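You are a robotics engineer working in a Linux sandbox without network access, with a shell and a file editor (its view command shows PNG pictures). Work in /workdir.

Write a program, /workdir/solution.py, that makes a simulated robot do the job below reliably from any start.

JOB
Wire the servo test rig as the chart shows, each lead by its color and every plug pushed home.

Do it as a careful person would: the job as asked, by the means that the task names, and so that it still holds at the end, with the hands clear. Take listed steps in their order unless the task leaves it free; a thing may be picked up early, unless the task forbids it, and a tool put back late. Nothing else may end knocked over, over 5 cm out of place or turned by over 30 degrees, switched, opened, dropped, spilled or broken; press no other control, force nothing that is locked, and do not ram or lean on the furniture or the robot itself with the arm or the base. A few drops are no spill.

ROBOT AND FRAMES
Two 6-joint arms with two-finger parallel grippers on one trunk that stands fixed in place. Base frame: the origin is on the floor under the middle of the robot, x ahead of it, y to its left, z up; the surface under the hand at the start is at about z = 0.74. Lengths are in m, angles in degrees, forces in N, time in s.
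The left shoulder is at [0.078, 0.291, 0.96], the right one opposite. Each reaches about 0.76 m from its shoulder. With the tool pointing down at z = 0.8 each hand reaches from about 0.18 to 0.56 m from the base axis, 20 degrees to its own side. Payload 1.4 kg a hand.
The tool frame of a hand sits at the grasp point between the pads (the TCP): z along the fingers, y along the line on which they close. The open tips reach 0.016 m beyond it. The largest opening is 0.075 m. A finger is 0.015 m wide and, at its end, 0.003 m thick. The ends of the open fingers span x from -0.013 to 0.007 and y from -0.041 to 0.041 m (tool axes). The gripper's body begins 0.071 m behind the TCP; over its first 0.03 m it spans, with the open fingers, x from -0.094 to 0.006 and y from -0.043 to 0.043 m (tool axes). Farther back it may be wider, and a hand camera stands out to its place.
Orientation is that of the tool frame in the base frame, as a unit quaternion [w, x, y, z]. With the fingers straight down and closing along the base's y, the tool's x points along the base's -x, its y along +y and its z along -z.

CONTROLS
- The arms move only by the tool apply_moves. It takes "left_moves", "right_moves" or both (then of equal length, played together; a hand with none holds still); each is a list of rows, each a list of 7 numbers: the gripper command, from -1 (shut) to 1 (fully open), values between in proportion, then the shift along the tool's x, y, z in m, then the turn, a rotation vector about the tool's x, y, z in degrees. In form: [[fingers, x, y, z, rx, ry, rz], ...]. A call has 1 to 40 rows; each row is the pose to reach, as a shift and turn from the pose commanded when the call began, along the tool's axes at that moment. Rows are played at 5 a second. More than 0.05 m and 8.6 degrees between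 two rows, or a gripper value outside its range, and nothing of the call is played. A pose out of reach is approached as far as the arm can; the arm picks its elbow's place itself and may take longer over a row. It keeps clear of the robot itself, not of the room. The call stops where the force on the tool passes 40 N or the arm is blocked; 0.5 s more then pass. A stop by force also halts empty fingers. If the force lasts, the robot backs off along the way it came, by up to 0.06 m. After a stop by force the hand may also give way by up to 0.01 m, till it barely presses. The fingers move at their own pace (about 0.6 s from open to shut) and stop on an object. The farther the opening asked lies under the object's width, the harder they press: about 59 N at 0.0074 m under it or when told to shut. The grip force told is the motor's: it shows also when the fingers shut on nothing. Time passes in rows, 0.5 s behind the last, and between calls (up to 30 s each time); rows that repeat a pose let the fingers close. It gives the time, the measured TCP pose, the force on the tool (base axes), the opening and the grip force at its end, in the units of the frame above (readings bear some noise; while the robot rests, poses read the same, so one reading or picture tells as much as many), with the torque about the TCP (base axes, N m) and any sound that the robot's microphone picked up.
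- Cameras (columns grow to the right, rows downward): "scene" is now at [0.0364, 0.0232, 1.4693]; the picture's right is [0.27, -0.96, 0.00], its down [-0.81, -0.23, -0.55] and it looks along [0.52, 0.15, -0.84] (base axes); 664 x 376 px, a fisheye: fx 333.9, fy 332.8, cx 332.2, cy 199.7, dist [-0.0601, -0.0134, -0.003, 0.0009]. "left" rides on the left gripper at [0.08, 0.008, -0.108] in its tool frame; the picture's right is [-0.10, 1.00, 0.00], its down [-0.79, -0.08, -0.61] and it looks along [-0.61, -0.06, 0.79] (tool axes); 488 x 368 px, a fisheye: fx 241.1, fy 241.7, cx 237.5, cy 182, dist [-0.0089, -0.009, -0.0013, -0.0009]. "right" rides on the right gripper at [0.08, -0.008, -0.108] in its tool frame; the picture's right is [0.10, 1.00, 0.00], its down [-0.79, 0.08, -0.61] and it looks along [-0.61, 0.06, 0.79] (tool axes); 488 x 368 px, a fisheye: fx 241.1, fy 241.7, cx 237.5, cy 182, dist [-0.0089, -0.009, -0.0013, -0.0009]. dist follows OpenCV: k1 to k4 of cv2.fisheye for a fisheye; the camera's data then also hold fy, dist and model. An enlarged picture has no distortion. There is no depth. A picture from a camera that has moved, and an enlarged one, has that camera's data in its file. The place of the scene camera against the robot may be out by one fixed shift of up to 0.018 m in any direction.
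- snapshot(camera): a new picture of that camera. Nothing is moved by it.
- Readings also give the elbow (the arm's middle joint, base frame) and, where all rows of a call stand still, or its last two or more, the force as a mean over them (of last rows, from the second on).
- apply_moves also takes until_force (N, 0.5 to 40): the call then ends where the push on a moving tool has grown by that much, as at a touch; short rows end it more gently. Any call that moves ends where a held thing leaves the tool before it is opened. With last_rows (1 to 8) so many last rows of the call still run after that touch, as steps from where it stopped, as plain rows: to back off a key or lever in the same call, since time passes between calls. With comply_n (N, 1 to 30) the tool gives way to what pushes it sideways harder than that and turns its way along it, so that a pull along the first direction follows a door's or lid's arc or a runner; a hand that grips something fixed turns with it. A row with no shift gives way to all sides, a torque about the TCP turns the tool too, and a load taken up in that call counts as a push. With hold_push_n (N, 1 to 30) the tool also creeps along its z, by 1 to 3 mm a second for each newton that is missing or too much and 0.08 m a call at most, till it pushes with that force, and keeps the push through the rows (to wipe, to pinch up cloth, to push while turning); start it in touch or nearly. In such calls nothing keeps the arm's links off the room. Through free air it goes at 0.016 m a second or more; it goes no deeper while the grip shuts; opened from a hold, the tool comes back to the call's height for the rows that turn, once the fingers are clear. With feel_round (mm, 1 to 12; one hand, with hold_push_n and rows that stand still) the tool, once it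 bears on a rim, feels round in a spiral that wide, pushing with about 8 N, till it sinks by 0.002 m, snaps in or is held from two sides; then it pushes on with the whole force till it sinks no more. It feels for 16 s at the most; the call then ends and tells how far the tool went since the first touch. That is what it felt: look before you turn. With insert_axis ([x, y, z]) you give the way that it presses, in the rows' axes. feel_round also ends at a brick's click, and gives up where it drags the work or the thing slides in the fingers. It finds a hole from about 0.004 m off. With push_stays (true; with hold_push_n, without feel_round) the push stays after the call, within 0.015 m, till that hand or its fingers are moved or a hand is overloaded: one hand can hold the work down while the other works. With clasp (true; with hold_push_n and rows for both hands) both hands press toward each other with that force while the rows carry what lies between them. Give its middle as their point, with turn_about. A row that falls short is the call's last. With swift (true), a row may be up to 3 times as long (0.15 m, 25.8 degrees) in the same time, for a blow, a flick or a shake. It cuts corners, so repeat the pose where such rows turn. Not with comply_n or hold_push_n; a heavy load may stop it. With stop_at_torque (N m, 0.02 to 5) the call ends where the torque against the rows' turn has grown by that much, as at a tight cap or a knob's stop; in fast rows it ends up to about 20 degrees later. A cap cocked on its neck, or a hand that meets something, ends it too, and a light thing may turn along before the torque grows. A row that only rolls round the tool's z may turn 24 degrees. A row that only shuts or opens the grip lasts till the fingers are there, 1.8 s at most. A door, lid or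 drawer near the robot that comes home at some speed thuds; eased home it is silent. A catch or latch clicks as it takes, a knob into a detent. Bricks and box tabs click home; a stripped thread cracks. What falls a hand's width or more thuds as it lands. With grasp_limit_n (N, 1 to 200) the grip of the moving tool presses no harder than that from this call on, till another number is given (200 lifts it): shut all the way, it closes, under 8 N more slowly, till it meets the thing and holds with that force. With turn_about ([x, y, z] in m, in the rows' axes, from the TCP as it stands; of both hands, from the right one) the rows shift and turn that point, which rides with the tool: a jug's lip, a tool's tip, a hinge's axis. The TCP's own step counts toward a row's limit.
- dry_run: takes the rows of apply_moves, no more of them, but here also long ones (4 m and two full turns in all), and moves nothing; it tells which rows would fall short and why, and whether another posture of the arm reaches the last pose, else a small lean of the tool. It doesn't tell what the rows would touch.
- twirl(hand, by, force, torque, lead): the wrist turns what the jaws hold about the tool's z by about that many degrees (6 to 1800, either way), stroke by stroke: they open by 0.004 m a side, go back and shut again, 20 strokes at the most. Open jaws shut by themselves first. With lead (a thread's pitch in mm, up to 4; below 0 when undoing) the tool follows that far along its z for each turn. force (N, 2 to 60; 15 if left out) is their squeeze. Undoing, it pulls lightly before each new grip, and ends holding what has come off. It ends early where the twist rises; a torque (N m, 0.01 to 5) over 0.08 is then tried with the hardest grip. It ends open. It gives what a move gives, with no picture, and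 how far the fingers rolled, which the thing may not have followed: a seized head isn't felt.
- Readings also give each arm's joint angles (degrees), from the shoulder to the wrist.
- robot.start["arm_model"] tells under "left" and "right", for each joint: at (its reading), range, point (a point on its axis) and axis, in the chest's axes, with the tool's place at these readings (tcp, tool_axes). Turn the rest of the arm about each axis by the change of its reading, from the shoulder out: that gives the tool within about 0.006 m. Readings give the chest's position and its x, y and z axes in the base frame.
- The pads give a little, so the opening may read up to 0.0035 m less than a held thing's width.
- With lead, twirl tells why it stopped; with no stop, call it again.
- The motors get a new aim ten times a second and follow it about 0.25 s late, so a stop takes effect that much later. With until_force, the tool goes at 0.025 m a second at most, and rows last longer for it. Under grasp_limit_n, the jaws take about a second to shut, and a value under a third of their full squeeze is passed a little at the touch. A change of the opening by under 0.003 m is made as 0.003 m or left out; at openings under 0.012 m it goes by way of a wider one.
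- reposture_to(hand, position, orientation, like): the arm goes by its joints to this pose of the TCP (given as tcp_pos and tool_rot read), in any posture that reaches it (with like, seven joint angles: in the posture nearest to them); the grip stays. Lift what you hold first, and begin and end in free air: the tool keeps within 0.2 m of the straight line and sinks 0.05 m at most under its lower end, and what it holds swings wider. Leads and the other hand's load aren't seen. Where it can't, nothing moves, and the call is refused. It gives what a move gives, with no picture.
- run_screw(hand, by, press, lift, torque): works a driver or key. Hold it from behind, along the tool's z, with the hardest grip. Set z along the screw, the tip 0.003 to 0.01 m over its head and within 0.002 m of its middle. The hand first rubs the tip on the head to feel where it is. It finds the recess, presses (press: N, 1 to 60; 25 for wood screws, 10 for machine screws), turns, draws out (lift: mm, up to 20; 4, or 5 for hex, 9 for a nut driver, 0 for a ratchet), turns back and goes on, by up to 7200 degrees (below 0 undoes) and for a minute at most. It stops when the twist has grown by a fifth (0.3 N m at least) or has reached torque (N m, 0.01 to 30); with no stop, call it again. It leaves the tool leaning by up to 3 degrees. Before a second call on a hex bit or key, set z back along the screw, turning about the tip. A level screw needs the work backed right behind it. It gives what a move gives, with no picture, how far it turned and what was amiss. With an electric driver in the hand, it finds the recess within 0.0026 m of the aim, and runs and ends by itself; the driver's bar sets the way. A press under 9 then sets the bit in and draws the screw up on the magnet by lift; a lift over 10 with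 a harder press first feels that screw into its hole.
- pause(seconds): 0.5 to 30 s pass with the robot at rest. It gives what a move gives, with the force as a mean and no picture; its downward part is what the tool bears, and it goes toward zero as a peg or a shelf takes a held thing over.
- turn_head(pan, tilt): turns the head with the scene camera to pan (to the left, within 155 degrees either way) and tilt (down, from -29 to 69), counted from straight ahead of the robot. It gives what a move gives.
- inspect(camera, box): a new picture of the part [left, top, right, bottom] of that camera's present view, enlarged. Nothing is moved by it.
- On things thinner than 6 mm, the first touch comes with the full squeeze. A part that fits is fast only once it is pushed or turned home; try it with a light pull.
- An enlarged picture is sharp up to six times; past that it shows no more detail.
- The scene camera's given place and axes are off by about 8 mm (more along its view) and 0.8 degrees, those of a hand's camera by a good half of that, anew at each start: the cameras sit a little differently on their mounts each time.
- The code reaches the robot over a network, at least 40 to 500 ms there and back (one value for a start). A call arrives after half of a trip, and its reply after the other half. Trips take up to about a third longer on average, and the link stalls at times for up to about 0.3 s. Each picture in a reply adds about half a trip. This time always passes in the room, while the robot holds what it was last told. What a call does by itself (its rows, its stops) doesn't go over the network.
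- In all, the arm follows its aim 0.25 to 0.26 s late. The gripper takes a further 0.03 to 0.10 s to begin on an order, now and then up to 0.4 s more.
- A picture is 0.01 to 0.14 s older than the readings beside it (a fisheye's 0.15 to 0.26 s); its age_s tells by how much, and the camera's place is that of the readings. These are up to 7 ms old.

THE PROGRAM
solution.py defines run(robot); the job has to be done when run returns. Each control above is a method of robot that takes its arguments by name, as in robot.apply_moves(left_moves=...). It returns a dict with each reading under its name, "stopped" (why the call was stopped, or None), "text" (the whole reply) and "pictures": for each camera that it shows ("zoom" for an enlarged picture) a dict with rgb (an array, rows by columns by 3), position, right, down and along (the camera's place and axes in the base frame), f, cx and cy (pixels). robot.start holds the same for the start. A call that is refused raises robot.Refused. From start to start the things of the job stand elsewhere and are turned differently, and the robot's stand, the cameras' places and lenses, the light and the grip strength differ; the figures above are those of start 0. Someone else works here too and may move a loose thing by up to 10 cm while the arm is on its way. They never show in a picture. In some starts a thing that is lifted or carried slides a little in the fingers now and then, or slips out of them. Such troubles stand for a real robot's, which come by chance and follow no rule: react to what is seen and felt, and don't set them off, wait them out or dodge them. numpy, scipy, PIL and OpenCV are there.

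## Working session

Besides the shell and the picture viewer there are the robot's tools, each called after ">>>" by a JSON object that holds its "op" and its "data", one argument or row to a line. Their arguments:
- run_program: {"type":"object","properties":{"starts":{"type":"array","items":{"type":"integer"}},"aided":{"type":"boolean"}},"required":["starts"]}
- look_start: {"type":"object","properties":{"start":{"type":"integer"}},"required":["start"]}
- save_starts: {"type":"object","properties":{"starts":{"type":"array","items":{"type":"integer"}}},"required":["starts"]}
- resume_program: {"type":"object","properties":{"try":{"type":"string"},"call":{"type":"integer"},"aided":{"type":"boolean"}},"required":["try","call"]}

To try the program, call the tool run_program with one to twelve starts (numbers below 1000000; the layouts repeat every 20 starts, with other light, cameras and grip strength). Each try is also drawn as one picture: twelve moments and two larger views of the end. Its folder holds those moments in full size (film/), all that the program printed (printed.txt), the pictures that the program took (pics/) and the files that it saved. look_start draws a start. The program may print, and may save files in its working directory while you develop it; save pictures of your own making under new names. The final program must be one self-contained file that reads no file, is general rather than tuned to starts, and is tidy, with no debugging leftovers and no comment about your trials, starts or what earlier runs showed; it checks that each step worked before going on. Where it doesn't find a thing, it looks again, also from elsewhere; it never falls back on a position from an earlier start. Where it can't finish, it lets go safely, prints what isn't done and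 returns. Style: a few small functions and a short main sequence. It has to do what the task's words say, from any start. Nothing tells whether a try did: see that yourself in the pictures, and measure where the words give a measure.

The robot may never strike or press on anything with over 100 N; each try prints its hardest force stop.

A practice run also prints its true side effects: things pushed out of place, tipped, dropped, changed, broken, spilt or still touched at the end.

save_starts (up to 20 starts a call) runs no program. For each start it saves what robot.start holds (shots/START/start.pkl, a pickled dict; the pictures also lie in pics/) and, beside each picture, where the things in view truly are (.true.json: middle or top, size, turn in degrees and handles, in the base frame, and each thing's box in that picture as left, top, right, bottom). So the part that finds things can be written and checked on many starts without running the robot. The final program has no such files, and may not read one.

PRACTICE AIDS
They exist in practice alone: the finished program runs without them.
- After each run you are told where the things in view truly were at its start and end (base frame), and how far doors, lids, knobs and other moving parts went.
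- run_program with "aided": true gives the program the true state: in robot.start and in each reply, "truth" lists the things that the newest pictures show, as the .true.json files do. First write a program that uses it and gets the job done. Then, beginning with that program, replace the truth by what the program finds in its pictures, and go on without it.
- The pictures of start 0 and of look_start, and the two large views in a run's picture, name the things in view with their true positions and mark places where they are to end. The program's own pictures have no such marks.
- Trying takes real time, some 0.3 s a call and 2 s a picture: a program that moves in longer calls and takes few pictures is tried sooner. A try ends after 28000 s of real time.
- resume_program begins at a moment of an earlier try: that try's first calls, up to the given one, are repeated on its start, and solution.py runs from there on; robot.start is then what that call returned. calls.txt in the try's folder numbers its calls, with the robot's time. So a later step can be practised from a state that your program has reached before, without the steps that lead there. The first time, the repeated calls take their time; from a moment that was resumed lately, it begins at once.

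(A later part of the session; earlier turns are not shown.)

```bash
cd /workdir; cat > solution.py <<'EOF'
import numpy as np, pickle
from scipy.spatial.transform import Rotation as Rot

def quat(q): return Rot.from_quat([q[1],q[2],q[3],q[0]]).as_matrix()
DOWN=np.array([[-1,0,0],[0,1,0],[0,0,-1.]])
def tool(yaw,pitch):
    # pitch>0: fingers lean forward
    return Rot.from_euler('z',yaw,degrees=True).as_matrix()@Rot.from_euler('y',-pitch,degrees=True).as_matrix()@DOWN
class Arm:
    def __init__(s,robot,side):
        s.r=robot;s.side=side
        s.p=np.array(robot.start[side+'_tcp_pos']);s.R=quat(robot.start[side+'_tool_rot']);s.g=1
    def go(s,p,R,g=None,**kw):
        p=np.array(p,float)
        if g is not None:s.g=g
        d=s.R.T@(p-s.p);rv=Rot.from_matrix(s.R.T@R).as_rotvec(degrees=True)
        n=int(max(1,np.ceil(np.linalg.norm(d)/.03),np.ceil(np.linalg.norm(rv)/7)))
        rows=[[s.g,*(d*k/n),*(rv*k/n)] for k in range(1,n+1)]
        rows+= [rows[-1]]*2
        o=s.r.apply_moves(**{s.side+'_moves':[[float(v) for v in r] for r in rows]},**kw)
        s.p=p;s.R=R
        print(s.side,'cmd',p,'got',o[s.side+'_tcp_pos'],'rot err',Rot.from_matrix(R.T@quat(o[s.side+'_tool_rot'])).as_rotvec(degrees=True).round(1),o['stopped'],list(o['pictures']))
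        return o
def run(robot):
    L=Arm(robot,'left');R=Arm(robot,'right')
    o=L.go([.25,.5,.99],tool(0,0));print(o['text']);print(o.keys())
    R.go([.25,-.45,.99],tool(0,0))
    o=robot.turn_head(pan=0,tilt=55);print(o['text'])
    o=robot.inspect(camera='scene',box=[230,0,450,150]);print(o['text'],{k:(v if k!='rgb' else v.shape) for k,v in o['pictures']['zoom'].items()})
    for x in (130,240,350,440):
        robot.inspect(camera='scene',box=[x,120,x+130,220])
    for y in (.32,.2,.08):
        L.go([.42,y,.80],tool(0,15))
        robot.inspect(camera='left',box=[140,100,340,260])
    L.go([.25,.5,.99],tool(0,0))
    for y in (-.2,-.1,0):
        R.go([.42,y,.80],tool(0,15))
        robot.inspect(camera='right',box=[140,100,340,260])
    R.go([.25,-.45,.99],tool(0,0))
EOF
```

```text
(no output)
```

>>> {"op": "run_program", "data": {
  "starts": [0],
  "aided": true
}}

```text
start 0: the program ran to its end; ended at 35 s after 22 calls; force stops 0; side effects: none; picture: runs/003_start0/film.png
truly, at the start (base frame, m): red lead middle [0.355, 0.222, 0.748]; red plug middle [0.423, 0.296, 0.747], turned -60.0 degrees; red plug middle [0.457, 0.238, 0.747], turned -60.0 degrees; orange lead middle [0.37, -0.027, 0.743]; orange plug middle [0.468, 0.011, 0.747], turned -88.0 degrees; orange plug middle [0.47, -0.057, 0.747], turned -88.0 degrees; white lead middle [0.321, -0.261, 0.743]; white plug middle [0.419, -0.229, 0.747], turned -91.0 degrees; white plug middle [0.418, -0.297, 0.747], turned -91.0 degrees; blue lead middle [0.247, 0.269, 0.743]; blue plug middle [0.335, 0.328, 0.747], turned -75.0 degrees; blue plug middle [0.352, 0.262, 0.747], turned -75.0 degrees; green lead middle [0.305, -0.17, 0.743]; green plug middle [0.401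, -0.125, 0.747], turned -84.0 degrees; green plug middle [0.408, -0.193, 0.747], turned -84.0 degrees; yellow lead middle [0.3, 0.074, 0.743]
truly, at the end (base frame, m): red lead middle [0.355, 0.222, 0.748]; red plug middle [0.423, 0.296, 0.747], turned -60.0 degrees; red plug middle [0.457, 0.238, 0.747], turned -60.0 degrees; orange lead middle [0.37, -0.027, 0.743]; orange plug middle [0.468, 0.011, 0.747], turned -88.0 degrees; orange plug middle [0.47, -0.057, 0.747], turned -88.0 degrees; white lead middle [0.321, -0.261, 0.743]; white plug middle [0.419, -0.229, 0.747], turned -91.0 degrees; white plug middle [0.418, -0.297, 0.747], turned -91.0 degrees; blue lead middle [0.247, 0.269, 0.743]; blue plug middle [0.335, 0.328, 0.747], turned -75.0 degrees; blue plug middle [0.352, 0.262, 0.747], turned -75.0 degrees; green lead middle [0.305, -0.17, 0.743]; green plug middle [0.401, -0.125, 0.747], turned -84.0 degrees; green plug middle [0.408, -0.193, 0.747], turned -84.0 degrees; yellow lead middle [0.3, 0.074, 0.743]
t position: [-0.0001, 0.0, 0.96]
chest axes: [[1.0, 0.0, 0.0], [0.0, 1.0, 0.0], [0.0, 0.0, 1.0]]
head pan, tilt: [15.7, 57.0]
dict_keys(['stopped', 'text', 'time_s', 'left_tcp_pos', 'left_tool_rot', 'left_force', 'left_mean force', 'left_ft_torque', 'left_grip_width', 'left_gripper_force', 'left_joint angles', 'left_elbow', 'right_tcp_pos', 'right_tool_rot', 'right_force', 'right_mean force', 'right_ft_torque', 'right_grip_width', 'right_gripper_force', 'right_joint angles', 'right_elbow', "left joints allow a turn about the tool's z of", 'chest position', 'chest axes', 'head pan, tilt', 'truth', 'pictures'])
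right cmd [ 0.25 -0.45  0.99] got [0.2425, -0.4447, 0.9895] rot err [-0.2  1.   0.6] None []
time_s: 8.3
left_tcp_pos: [0.2431, 0.4963, 0.9901]
left_tool_rot: [-0.008, -0.006, 1.0, 0.0]
left_force: [-1.5, -2.0, -2.3]
left_ft_torque: [-0.01, 0.03, 0.05]
left_grip_width: 0.0749
left_gripper_force: 0.0
left_joint angles: [-40.6, 6.8, 0.0, 95.3, 78.6, 90.5, -39.9]
left_elbow: [0.099, 0.3331, 1.222]
right_tcp_pos: [0.2426, -0.4449, 0.9896]
right_tool_rot: [-0.009, 0.004, 1.0, 0.002]
right_force: [-1.9, 1.9, -2.0]
right_ft_torque: [0.0, 0.02, -0.08]
right_grip_width: 0.0749
right_gripper_force: 0.0
right_joint angles: [-32.4, 0.2, 0.0, 102.4, 78.3, 90.4, -31.9]
right_elbow: [0.0781, -0.3112, 1.224]
chest position: [-0.0001, 0.0, 0.96]
chest axes: [[1.0, 0.0, 0.0], [0.0, 1.0, 0.0], [0.0, 0.0, 1.0]]
head pan, tilt: [0.0, 55.0]
2.41 times; it has an f, cx and cy of its own {'position': array([ 4.2400e-02, -1.0000e-04,  1.4722e+00]), 'right': array([-4.e-04, -1.e+00,  0.e+00]), 'down': array([-8.193e-01,  3.000e-04, -5.733e-01]), 'along': array([ 5.733e-01, -2.000e-04, -8.193e-01]), 'f': 804.2, 'cx': 305.3, 'cy': 697.3, 'age_s': 0.178, 'rgb': (664, 664, 3)}
left cmd [0.42 0.32 0.8 ] got [0.4166, 0.319, 0.8049] rot err [0.4 0.2 0.6] None []
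left cmd [0.42 0.2  0.8 ] got [0.4177, 0.1994, 0.8039] rot err [ 0.7 -0.6  0.7] None []
left cmd [0.42 0.08 0.8 ] got [0.4209, 0.0778, 0.8042] rot err [ 1.1 -0.6  0.7] None []
left cmd [0.25 0.5  0.99] got [0.2485, 0.4972, 0.9863] rot err [-0.1 -0.5 -0.7] None []
right cmd [ 0.42 -0.2   0.8 ] got [0.4108, -0.2032, 0.8002] rot err [-0.5  1.1 -0.5] None []
right cmd [ 0.42 -0.1   0.8 ] got [0.4183, -0.1001, 0.8041] rot err [-1.1 -0.5 -0.5] None []
right cmd [0.42 0.   0.8 ] got [0.4191, -0.0001, 0.8084] rot err [-1.3 -0.3 -0.5] None []
right cmd [ 0.25 -0.45  0.99] got [0.2498, -0.4476, 0.9879] rot err [ 0.5 -0.3  0.5] None []
```

```bash
cd /workdir; ls runs/003_start0 runs/003_start0/pics; cat runs/003_start0/calls.txt; head -40 runs/003_start0/printed.txt
```

```text
runs/003_start0:
calls.txt
film
film.png
pics
printed.txt
solution.py

runs/003_start0/pics:
000_left.json
000_left.png
000_right.json
000_right.png
000_scene.json
000_scene.png
005_zoom.json
005_zoom.png
006_zoom.json
006_zoom.png
007_zoom.json
007_zoom.png
008_zoom.json
008_zoom.png
009_zoom.json
009_zoom.png
012_zoom.json
012_zoom.png
014_zoom.json
014_zoom.png
016_zoom.json
016_zoom.png
020_zoom.json
020_zoom.png
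023_zoom.json
023_zoom.png
025_zoom.json
025_zoom.png
1 3.5 s apply_moves
2 7.0 s apply_moves
3 8.3 s turn_head
4 8.4 s inspect
5 8.7 s inspect
6 8.9 s inspect
7 9.2 s inspect
8 9.5 s inspect
9 12.8 s apply_moves
10 13.0 s inspect
11 15.1 s apply_moves
12 15.2 s inspect
13 17.4 s apply_moves
14 17.5 s inspect
15 22.0 s apply_moves
16 25.5 s apply_moves
17 25.6 s inspect
18 27.5 s apply_moves
19 27.7 s inspect
20 29.6 s apply_moves
21 29.8 s inspect
22 34.5 s apply_moves
left cmd [0.25 0.5  0.99] got [0.2426, 0.4956, 0.9894] rot err [ 0.1  1.  -0.8] None []
time_s: 3.5
left_tcp_pos: [0.2426, 0.4956, 0.9894]
left_tool_rot: [-0.009, -0.007, 1.0, -0.001]
left_force: [-3.0, -3.6, -1.4]
left_mean force: [-2.37, -2.23, -1.75]
left_ft_torque: [-0.03, 0.01, 0.06]
left_grip_width: 0.0749
left_gripper_force: 0.1
left_joint angles: [-40.6, 6.8, 0.0, 95.4, 78.6, 90.5, -39.8]
left_elbow: [0.099, 0.3331, 1.222]
right_tcp_pos: [0.3093, -0.1209, 0.9964]
right_tool_rot: [-0.003, -0.006, 1.0, 0.007]
right_force: [0.1, 0.8, 0.1]
right_mean force: [0.06, 0.11, 0.0]
right_ft_torque: [-0.02, 0.02, 0.0]
right_grip_width: 0.0749
right_gripper_force: 0.0
right_joint angles: [31.1, 15.8, 0.0, 82.9, 81.2, 89.2, 30.4]
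right_elbow: [0.1389, -0.253, 1.2141]
left joints allow a turn about the tool's z of: [70.0, -170.0]
chest position: [-0.0001, 0.0, 0.96]
chest axes: [[1.0, 0.0, 0.0], [0.0, 1.0, 0.0], [0.0, 0.0, 1.0]]
head pan, tilt: [15.7, 57.0]
dict_keys(['stopped', 'text', 'time_s', 'left_tcp_pos', 'left_tool_rot', 'left_force', 'left_mean force', 'left_ft_torque', 'left_grip_width', 'left_gripper_force', 'left_joint angles', 'left_elbow', 'right_tcp_pos', 'right_tool_rot', 'right_force', 'right_mean force', 'right_ft_torque', 'right_grip_width', 'right_gripper_force', 'right_joint angles', 'right_elbow', "left joints allow a turn about the tool's z of", 'chest position', 'chest axes', 'head pan, tilt', 'truth', 'pictures'])
right cmd [ 0.25 -0.45  0.99] got [0.2425, -0.4447, 0.9895] rot err [-0.2  1.   0.6] None []
time_s: 8.3
left_tcp_pos: [0.2431, 0.4963, 0.9901]
left_tool_rot: [-0.008, -0.006, 1.0, 0.0]
left_force: [-1.5, -2.0, -2.3]
left_ft_torque: [-0.01, 0.03, 0.05]
left_grip_width: 0.0749
left_gripper_force: 0.0
left_joint angles: [-40.6, 6.8, 0.0, 95.3, 78.6, 90.5, -39.9]
left_elbow: [0.099, 0.3331, 1.222]
right_tcp_pos: [0.2426, -0.4449, 0.9896]
right_tool_rot: [-0.009, 0.004, 1.0, 0.002]
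right_force: [-1.9, 1.9, -2.0]
right_ft_torque: [0.0, 0.02, -0.08]
right_grip_width: 0.0749
```

View /workdir/runs/003_start0/film.png

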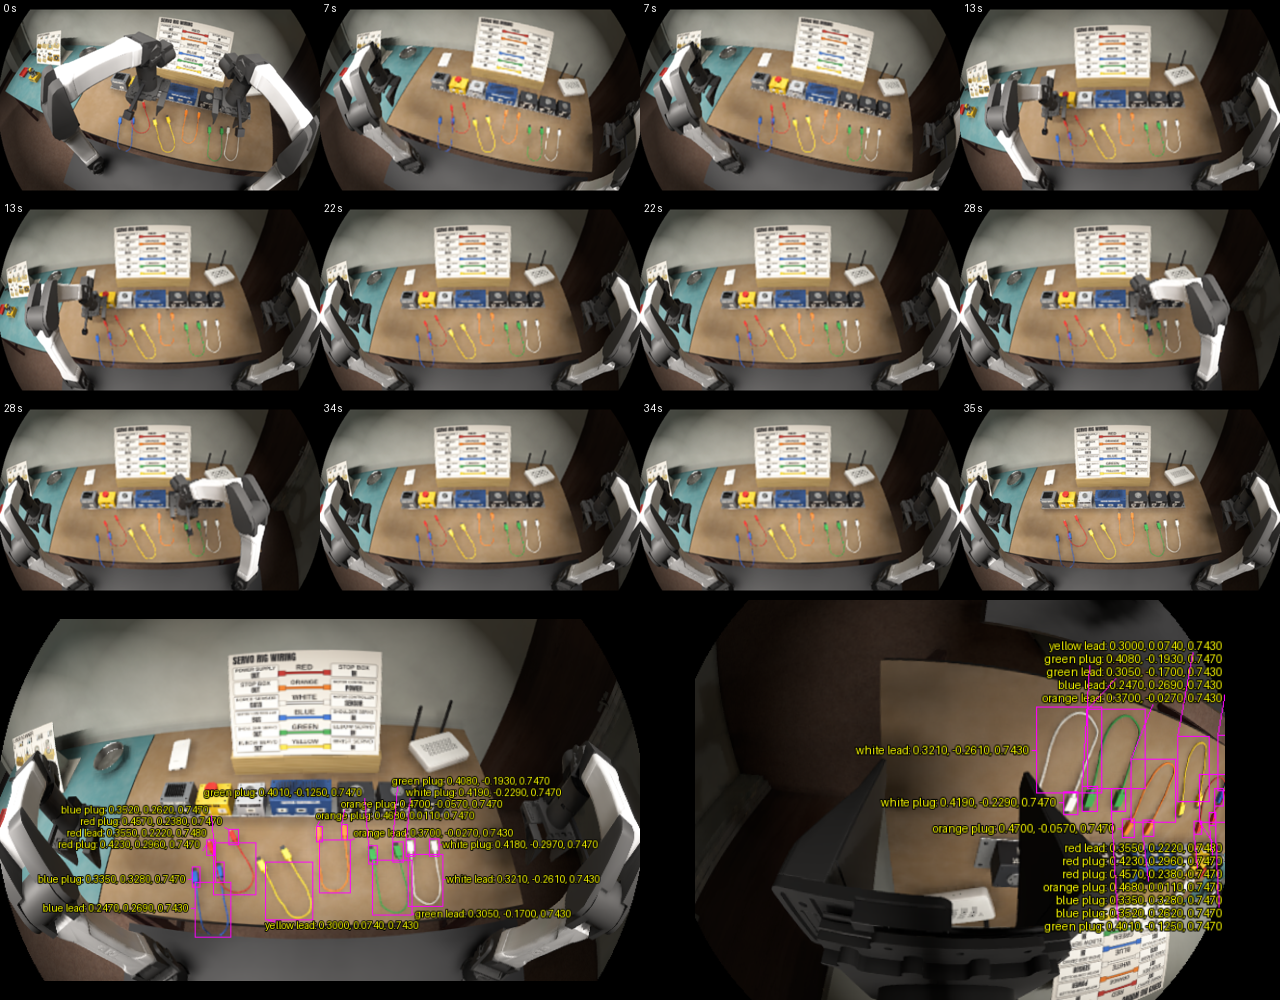

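```bash
cd /workdir; cat > mont.py <<'EOF'
import sys
from PIL import Image, ImageDraw
def mont(files,out,cols=2,scale=1.0,rot=False):
    ims=[Image.open(f).convert('RGB') for f in files]
    if rot: ims=[i.rotate(180) for i in ims]
    ims=[i.resize((int(i.width*scale),int(i.height*scale)),Image.LANCZOS) for i in ims]
    w=max(i.width for i in ims);h=max(i.height for i in ims)
    W=Image.new('RGB',(w*cols,h*((len(ims)+cols-1)//cols)))
    for k,i in enumerate(ims):
        ImageDraw.Draw(i).text((3,3),files[k].split('/')[-1],fill=(0,255,255))
        W.paste(i,((k%cols)*w,(k//cols)*h))
    W.save(out)
if __name__=='__main__':
    mont(sys.argv[5:],sys.argv[1],int(sys.argv[2]),float(sys.argv[3]),int(sys.argv[4]))
EOF
P=runs/003_start0/pics; python3 mont.py tmp/a.png 2 1 0 $P/005_zoom.png $P/006_zoom.png $P/007_zoom.png $P/008_zoom.png;  python3 mont.py tmp/b.png 3 1 1 $P/01[246]_zoom.png $P/02?_zoom.png; cat $P/012_zoom.json
```

```text
{"position": [0.3108, 0.3282, 0.8875], "right": [0.1061, 0.9942, 0.0203], "down": [0.6029, -0.0805, 0.7937], "along": [0.7908, -0.072, -0.6079], "f": 528.7, "cx": 236.8, "cy": 249.1, "age_s": 0.167}
```

View /workdir/tmp/a.png

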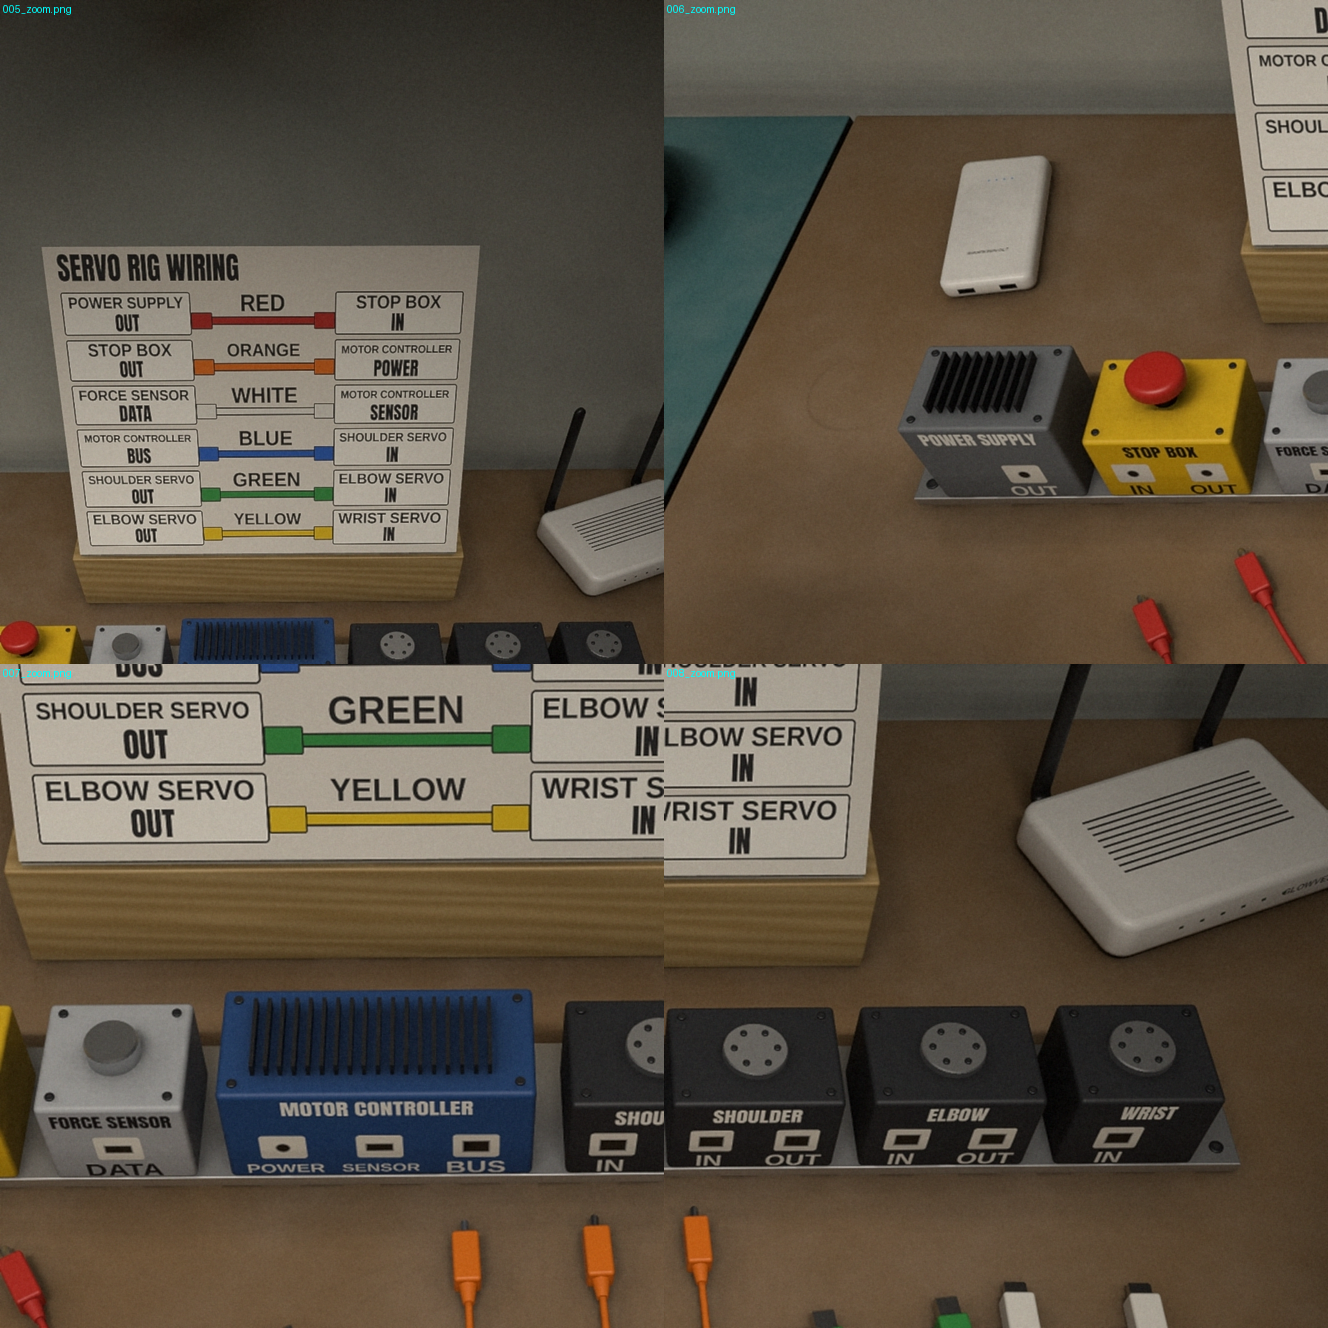

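View /workdir/tmp/b.png

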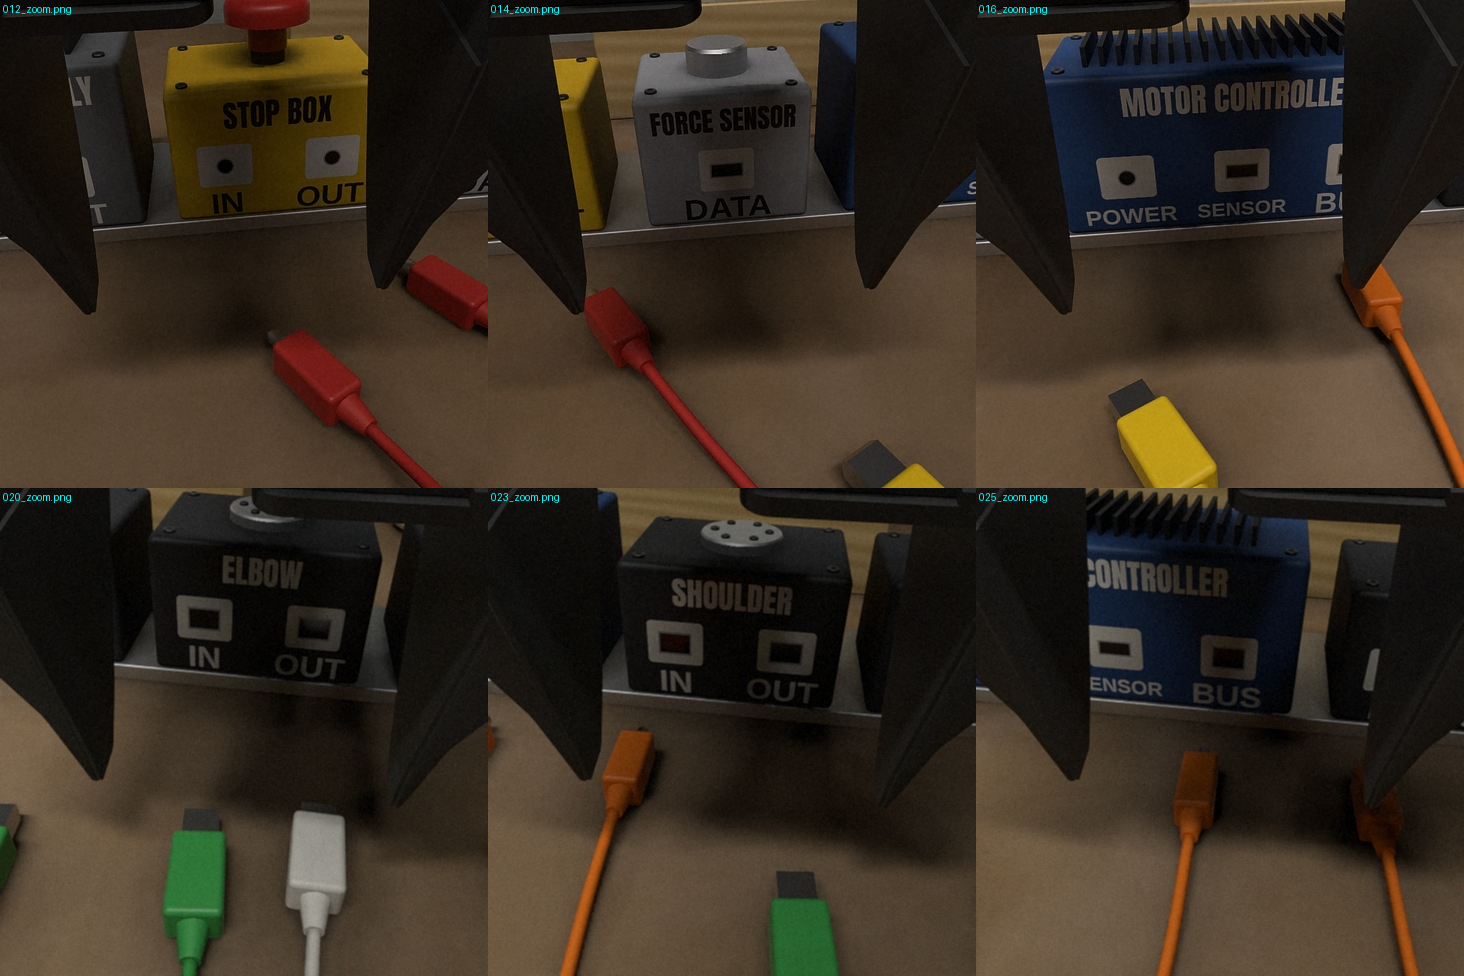

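```bash
cd /workdir
cat > head.py <<'EOF'
import numpy as np, pickle
from scipy.spatial.transform import Rotation as Rot
np.set_printoptions(precision=4,suppress=True,linewidth=160)
def quat(q): return Rot.from_quat([q[1],q[2],q[3],q[0]]).as_matrix()
DOWN=np.array([[-1,0,0],[0,1,0],[0,0,-1.]])
def tool(yaw,pitch,roll=0):
    return Rot.from_euler('ZXY',[yaw,roll,-pitch],degrees=True).as_matrix()@DOWN
LOG=[]
def keep(tag,o):
    LOG.append((tag,o)); return o
def dump(): pickle.dump(LOG,open('log.pkl','wb'))
class Arm:
    def __init__(s,robot,side):
        s.r=robot;s.side=side
        s.p=np.array(robot.start[side+'_tcp_pos']);s.R=quat(robot.start[side+'_tool_rot']);s.g=1
    def go(s,p,R=None,g=None,step=.03,hold=2,**kw):
        p=np.array(p,float)
        if R is None: R=s.R
        if g is not None:s.g=g
        d=s.R.T@(p-s.p);rv=Rot.from_matrix(s.R.T@R).as_rotvec(degrees=True)
        n=int(max(1,np.ceil(np.linalg.norm(d)/step),np.ceil(np.linalg.norm(rv)/7)))
        rows=[[s.g,*(d*k/n),*(rv*k/n)] for k in range(1,n+1)]
        rows+= [rows[-1]]*hold
        o=s.r.apply_moves(**{s.side+'_moves':[[float(v) for v in r] for r in rows]},**kw)
        s.p=p;s.R=R;s.o=o
        print(s.side,'cmd',p,'err',(np.array(o[s.side+'_tcp_pos'])-p)*1000,'rot err',Rot.from_matrix(quat(o[s.side+'_tool_rot'])@R.T).as_rotvec(degrees=True).round(1),'F',o[s.side+'_force'],'w',o[s.side+'_grip_width'],o['stopped'])
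        return keep('move',o)
    def look(s,box=[60,20,420,368],tag='look'):
        o=s.r.inspect(camera=s.side,box=box)
        keep(tag+'_'+s.side,dict(o,state=s.o)); return o
EOF
cat head.py > solution.py; cat >> solution.py <<'EOF'
def run(robot):
    L=Arm(robot,'left');R=Arm(robot,'right')
    L.go([.25,.5,.99],tool(0,0))
    R.go([.25,-.45,.99],tool(0,0))
    o=robot.turn_head(pan=0,tilt=55)
    o=keep('snap',robot.snapshot(camera='scene'));print(o['text'],o.keys())
    o=keep('scene',robot.inspect(camera='scene',box=[150,120,510,340]));print(o['text'],o.keys())
    for x in (170,250,330,400):
        keep('scene',robot.inspect(camera='scene',box=[x,140,x+110,250]))
    o=robot.dry_run(left_moves=[[1,-.3,0,.2,0,0,0],[1,-.8,0,.2,0,0,0]]);print(o)
    for y in (.34,.28,.22,.16,.1,.04,-.02):
        L.go([.46,y,.80],tool(0,30))
        L.look([100,60,380,300])
    for yaw in (-30,30):
        L.go([.46,.16,.80],tool(yaw,30))
        L.look([100,60,380,300])
    L.go([.36,.16,.86],tool(0,20))
    L.look()
    L.go([.25,.5,.99],tool(0,0))
    for y in (-.27,-.21,-.15,-.09,-.03,.03,.09):
        R.go([.46,y,.80],tool(0,30))
        R.look([100,60,380,300])
    for yaw in (-30,30):
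        R.go([.46,-.1,.80],tool(yaw,30))
        R.look([100,60,380,300])
    R.go([.36,-.1,.86],tool(0,20))
    R.look()
    R.go([.40,-.12,.90],tool(90,45))
    L.go([.40,.08,.90],tool(0,0),g=-1)
    R.look();L.look([180,120,300,240])
    L.go([.40,.08,.90],tool(0,0),g=-.5,hold=5)
    L.look([180,120,300,240])
    L.go([.40,.08,.90],tool(90,0),g=-.5)
    R.look()
    dump()
EOF
```

```text
(no output)
```

>>> {"op": "run_program", "data": {
  "starts": [0],
  "aided": true
}}

```text
start 0: the program ran to its end; ended at 72 s after 59 calls; force stops 0; side effects: none; picture: runs/004_start0/film.png
truly, at the start (base frame, m): red lead middle [0.355, 0.222, 0.748]; red plug middle [0.423, 0.296, 0.747], turned -60.0 degrees; red plug middle [0.457, 0.238, 0.747], turned -60.0 degrees; orange lead middle [0.37, -0.027, 0.743]; orange plug middle [0.468, 0.011, 0.747], turned -88.0 degrees; orange plug middle [0.47, -0.057, 0.747], turned -88.0 degrees; white lead middle [0.321, -0.261, 0.743]; white plug middle [0.419, -0.229, 0.747], turned -91.0 degrees; white plug middle [0.418, -0.297, 0.747], turned -91.0 degrees; blue lead middle [0.247, 0.269, 0.743]; blue plug middle [0.335, 0.328, 0.747], turned -75.0 degrees; blue plug middle [0.352, 0.262, 0.747], turned -75.0 degrees; green lead middle [0.305, -0.17, 0.743]; green plug middle [0.401, -0.125, 0.747], turned -84.0 degrees; green plug middle [0.408, -0.193, 0.747], turned -84.0 degrees; yellow lead middle [0.3, 0.074, 0.743]
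truly, at the end (base frame, m): red lead middle [0.355, 0.222, 0.748]; red plug middle [0.423, 0.296, 0.747], turned -60.0 degrees; red plug middle [0.457, 0.238, 0.747], turned -60.0 degrees; orange lead middle [0.37, -0.027, 0.743]; orange plug middle [0.468, 0.011, 0.747], turned -88.0 degrees; orange plug middle [0.47, -0.057, 0.747], turned -88.0 degrees; white lead middle [0.321, -0.261, 0.743]; white plug middle [0.419, -0.229, 0.747], turned -91.0 degrees; white plug middle [0.418, -0.297, 0.747], turned -91.0 degrees; blue lead middle [0.247, 0.269, 0.743]; blue plug middle [0.335, 0.328, 0.747], turned -75.0 degrees; blue plug middle [0.352, 0.262, 0.747], turned -75.0 degrees; green lead middle [0.305, -0.17, 0.743]; green plug middle [0.401, -0.125, 0.747], turned -84.0 degrees; green plug middle [0.408, -0.193, 0.747], turned -84.0 degrees; yellow lead middle [0.3, 0.074, 0.743]
-1. ] F [0.3, 0.0, 1.6] w 0.0749 None
left cmd [0.46 0.22 0.8 ] err [-3.4 -0.4  0.6] rot err [-0.4 -0.2 -0.8] F [-3.8, 1.7, 0.2] w 0.0749 None
left cmd [0.46 0.16 0.8 ] err [-2.1 -2.8  4.1] rot err [-0.6 -0.7 -1.1] F [-4.7, 2.0, 0.7] w 0.0749 None
left cmd [0.46 0.1  0.8 ] err [ 0.2 -2.1  6.8] rot err [-0.8 -0.7 -0.9] F [-3.4, 1.7, 1.6] w 0.0749 None
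left cmd [0.46 0.04 0.8 ] err [-1.  -0.2  5.1] rot err [-0.8 -0.5 -0.8] F [-3.8, 3.7, 0.2] w 0.0749 None
left cmd [ 0.46 -0.02  0.8 ] err [-0.7 -2.5  6.5] rot err [-0.9 -0.4 -1. ] F [-4.7, 3.7, 0.5] w 0.0749 None
left cmd [0.46 0.16 0.8 ] err [-1.4  2.2 -9.6] rot err [0.7 1.4 1.3] F [4.1, -0.8, -1.6] w 0.0749 None
left cmd [0.46 0.16 0.8 ] err [-0.5  1.5  4.2] rot err [-0.6 -0.6 -0.8] F [-2.3, 2.2, 0.5] w 0.0749 None
left cmd [0.36 0.16 0.86] err [ 9.3  0.2 -1.3] rot err [-0.  -0.9  1.5] F [2.6, -2.1, -0.3] w 0.0749 None
left cmd [0.25 0.5  0.99] err [ 1.8 -3.2 -1.2] rot err [-0.2 -0.9  0.7] F [-2.6, -2.0, -2.5] w 0.0749 None
right cmd [ 0.46 -0.27  0.8 ] err [-1.4 -2.7  4.8] rot err [ 0.3 -0.1  0.6] F [-1.4, -0.3, 1.8] w 0.0749 None
right cmd [ 0.46 -0.21  0.8 ] err [-2.2 -0.7  3.1] rot err [ 0.5 -0.7  0.8] F [-4.5, -2.9, 0.6] w 0.0749 None
right cmd [ 0.46 -0.15  0.8 ] err [-0.6  0.8  6. ] rot err [ 0.8 -0.7  1. ] F [-2.7, -1.9, 0.7] w 0.0749 None
right cmd [ 0.46 -0.09  0.8 ] err [-1.9  0.7  6. ] rot err [ 0.9 -0.9  1.1] F [-3.8, -2.8, 0.1] w 0.0749 None
right cmd [ 0.46 -0.03  0.8 ] err [-1.1  0.6  5.1] rot err [ 1.  -0.6  1. ] F [-4.7, -3.5, 0.8] w 0.0749 None
right cmd [0.46 0.03 0.8 ] err [0.  1.3 4.9] rot err [ 1.2 -0.4  1. ] F [-4.9, -4.2, 1.4] w 0.0749 None
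right cmd [0.46 0.09 0.8 ] err [2.4 2.9 7.8] rot err [ 1.2 -0.3  1.2] F [-4.9, -6.3, 0.2] w 0.0749 None
right cmd [ 0.46 -0.1   0.8 ] err [ -3.9   0.7 -10.8] rot err [-0.5  2.   1. ] F [3.6, 1.8, -0.9] w 0.0749 None
right cmd [ 0.46 -0.1   0.8 ] err [ -3.9   0.8 -10.2] rot err [-0.9  1.4 -0.6] F [1.5, 2.2, -1.5] w 0.0749 None
right cmd [ 0.36 -0.1   0.86] err [ 2.9  1.3 -6. ] rot err [0.1 0.5 0.6] F [1.7, 0.3, -1.5] w 0.0749 None
right cmd [ 0.4  -0.12  0.9 ] err [-4.2 -0.3 -0.4] rot err [-1.  -0.3 -0.6] F [-4.5, -0.1, -1.3] w 0.0749 None
left cmd [0.4  0.08 0.9 ] err [-2.3  2.6  5. ] rot err [-0.8 -0.3 -0.8] F [-4.2, 2.9, -1.5] w 0.0 None
left cmd [0.4  0.08 0.9 ] err [-2.6  2.7  6.1] rot err [-0.8 -0.3 -0.3] F [-4.7, 3.1, -1.8] w 0.0189 None
left cmd [0.4  0.08 0.9 ] err [-1.9 -0.1 -6.7] rot err [ 0.2  1.4 -0.5] F [4.7, -2.2, 0.8] w 0.0189 None
```

```bash
cd /workdir; grep -v "^left_\|^right_" runs/004_start0/printed.txt | head -14 | cut -c1-900; ls runs/004_start0 runs/004_start0/pics | grep -v json | tr '\n' ' '; P=runs/004_start0/pics; F=($(ls $P/*zoom.png)); python3 mont.py tmp/a.png 3 1 1 ${F[5]} ${F[8]} ${F[12]} ${F[25]} ${F[27]} ${F[28]}
```

```text
left cmd [0.25 0.5  0.99] err [-7.7 -3.8 -0.5] rot err [-0.1  0.8  0.8] F [-3.0, -3.5, -1.4] w 0.0749 None
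right cmd [ 0.25 -0.45  0.99] err [-7.4  5.4 -0.9] rot err [ 0.2  1.1 -0.5] F [-2.3, 2.4, -1.0] w 0.0749 None
taken dict_keys(['stopped', 'text', 'taken', 'truth', 'pictures'])
1.47 times; it has an f, cx and cy of its own dict_keys(['stopped', 'text', '1.47 times; it has an f, cx and cy of its own', 'truth', 'pictures'])
{'stopped': None, 'text': 'left hand would fall short: row 1, 2 (row 1: joint 4 at its end (1 is at the shoulder); short by 0.054 m and 0.0 degrees; no clear posture reaches the last pose from here)', 'left hand would fall short': 'row 1, 2 (row 1: joint 4 at its end (1 is at the shoulder); short by 0.054 m and 0.0 degrees; no clear posture reaches the last pose from here)', 'truth': [{'name': 'red lead', 'centre': [0.355, 0.222, 0.748], 'corners': [[0.299, 0.224, 0.749], [0.329, 0.174, 0.742], [0.438, 0.226, 0.747], [0.404, 0.285, 0.747]], 'top_z': 0.758}, {'name': 'red plug', 'centre': [0.423, 0.296, 0.747], 'size': [0.014, 0.014, 0.05], 'yaw': -60.0, 'tilt': 90, 'foot_top_z': [0.74, 0.754]}, {'name': 'red plug', 'centre': [0.457, 0.238, 0.747], 'size': [0.014, 0.014, 0.05], 'yaw': -60.0, 'tilt': 90, 'foot_top_z': [0.74, 0.754]}, {'name': 'orange lead', 'centre': [0.37, -0.027, 0.743],
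left cmd [0.46 0.34 0.8 ] err [ 1.4 -0.2  7.8] rot err [-0.  -0.4 -0.8] F [0.1, 0.4, 1.5] w 0.0749 None
left cmd [0.46 0.28 0.8 ] err [-0.4 -1.7  4.5] rot err [-0.2 -0.1 -1. ] F [0.3, 0.0, 1.6] w 0.0749 None
left cmd [0.46 0.22 0.8 ] err [-3.4 -0.4  0.6] rot err [-0.4 -0.2 -0.8] F [-3.8, 1.7, 0.2] w 0.0749 None
left cmd [0.46 0.16 0.8 ] err [-2.1 -2.8  4.1] rot err [-0.6 -0.7 -1.1] F [-4.7, 2.0, 0.7] w 0.0749 None
left cmd [0.46 0.1  0.8 ] err [ 0.2 -2.1  6.8] rot err [-0.8 -0.7 -0.9] F [-3.4, 1.7, 1.6] w 0.0749 None
left cmd [0.46 0.04 0.8 ] err [-1.  -0.2  5.1] rot err [-0.8 -0.5 -0.8] F [-3.8, 3.7, 0.2] w 0.0749 None
left cmd [ 0.46 -0.02  0.8 ] err [-0.7 -2.5  6.5] rot err [-0.9 -0.4 -1. ] F [-4.7, 3.7, 0.5] w 0.0749 None
left cmd [0.46 0.16 0.8 ] err [-1.4  2.2 -9.6] rot err [0.7 1.4 1.3] F [4.1, -0.8, -1.6] w 0.0749 None
left cmd [0.46 0.16 0.8 ] err [-0.5  1.5  4.2] rot err [-0.6 -0.6 -0.8] F [-2.3, 2.2, 0.5] w 0.0749 None
runs/004_start0: calls.txt film film.png log.pkl pics printed.txt solution.py  runs/004_start0/pics: 000_left.png 000_right.png 000_scene.png 005_scene.png 006_zoom.png 007_zoom.png 008_zoom.png 009_zoom.png 010_zoom.png 013_zoom.png 016_zoom.png 018_zoom.png 021_zoom.png 023_zoom.png 025_zoom.png 028_zoom.png 030_zoom.png 033_zoom.png 035_zoom.png 039_zoom.png 042_zoom.png 044_zoom.png 046_zoom.png 049_zoom.png 051_zoom.png 053_zoom.png 056_zoom.png 058_zoom.png 061_zoom.png 065_zoom.png 066_zoom.png 068_zoom.png 071_zoom.png 
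```

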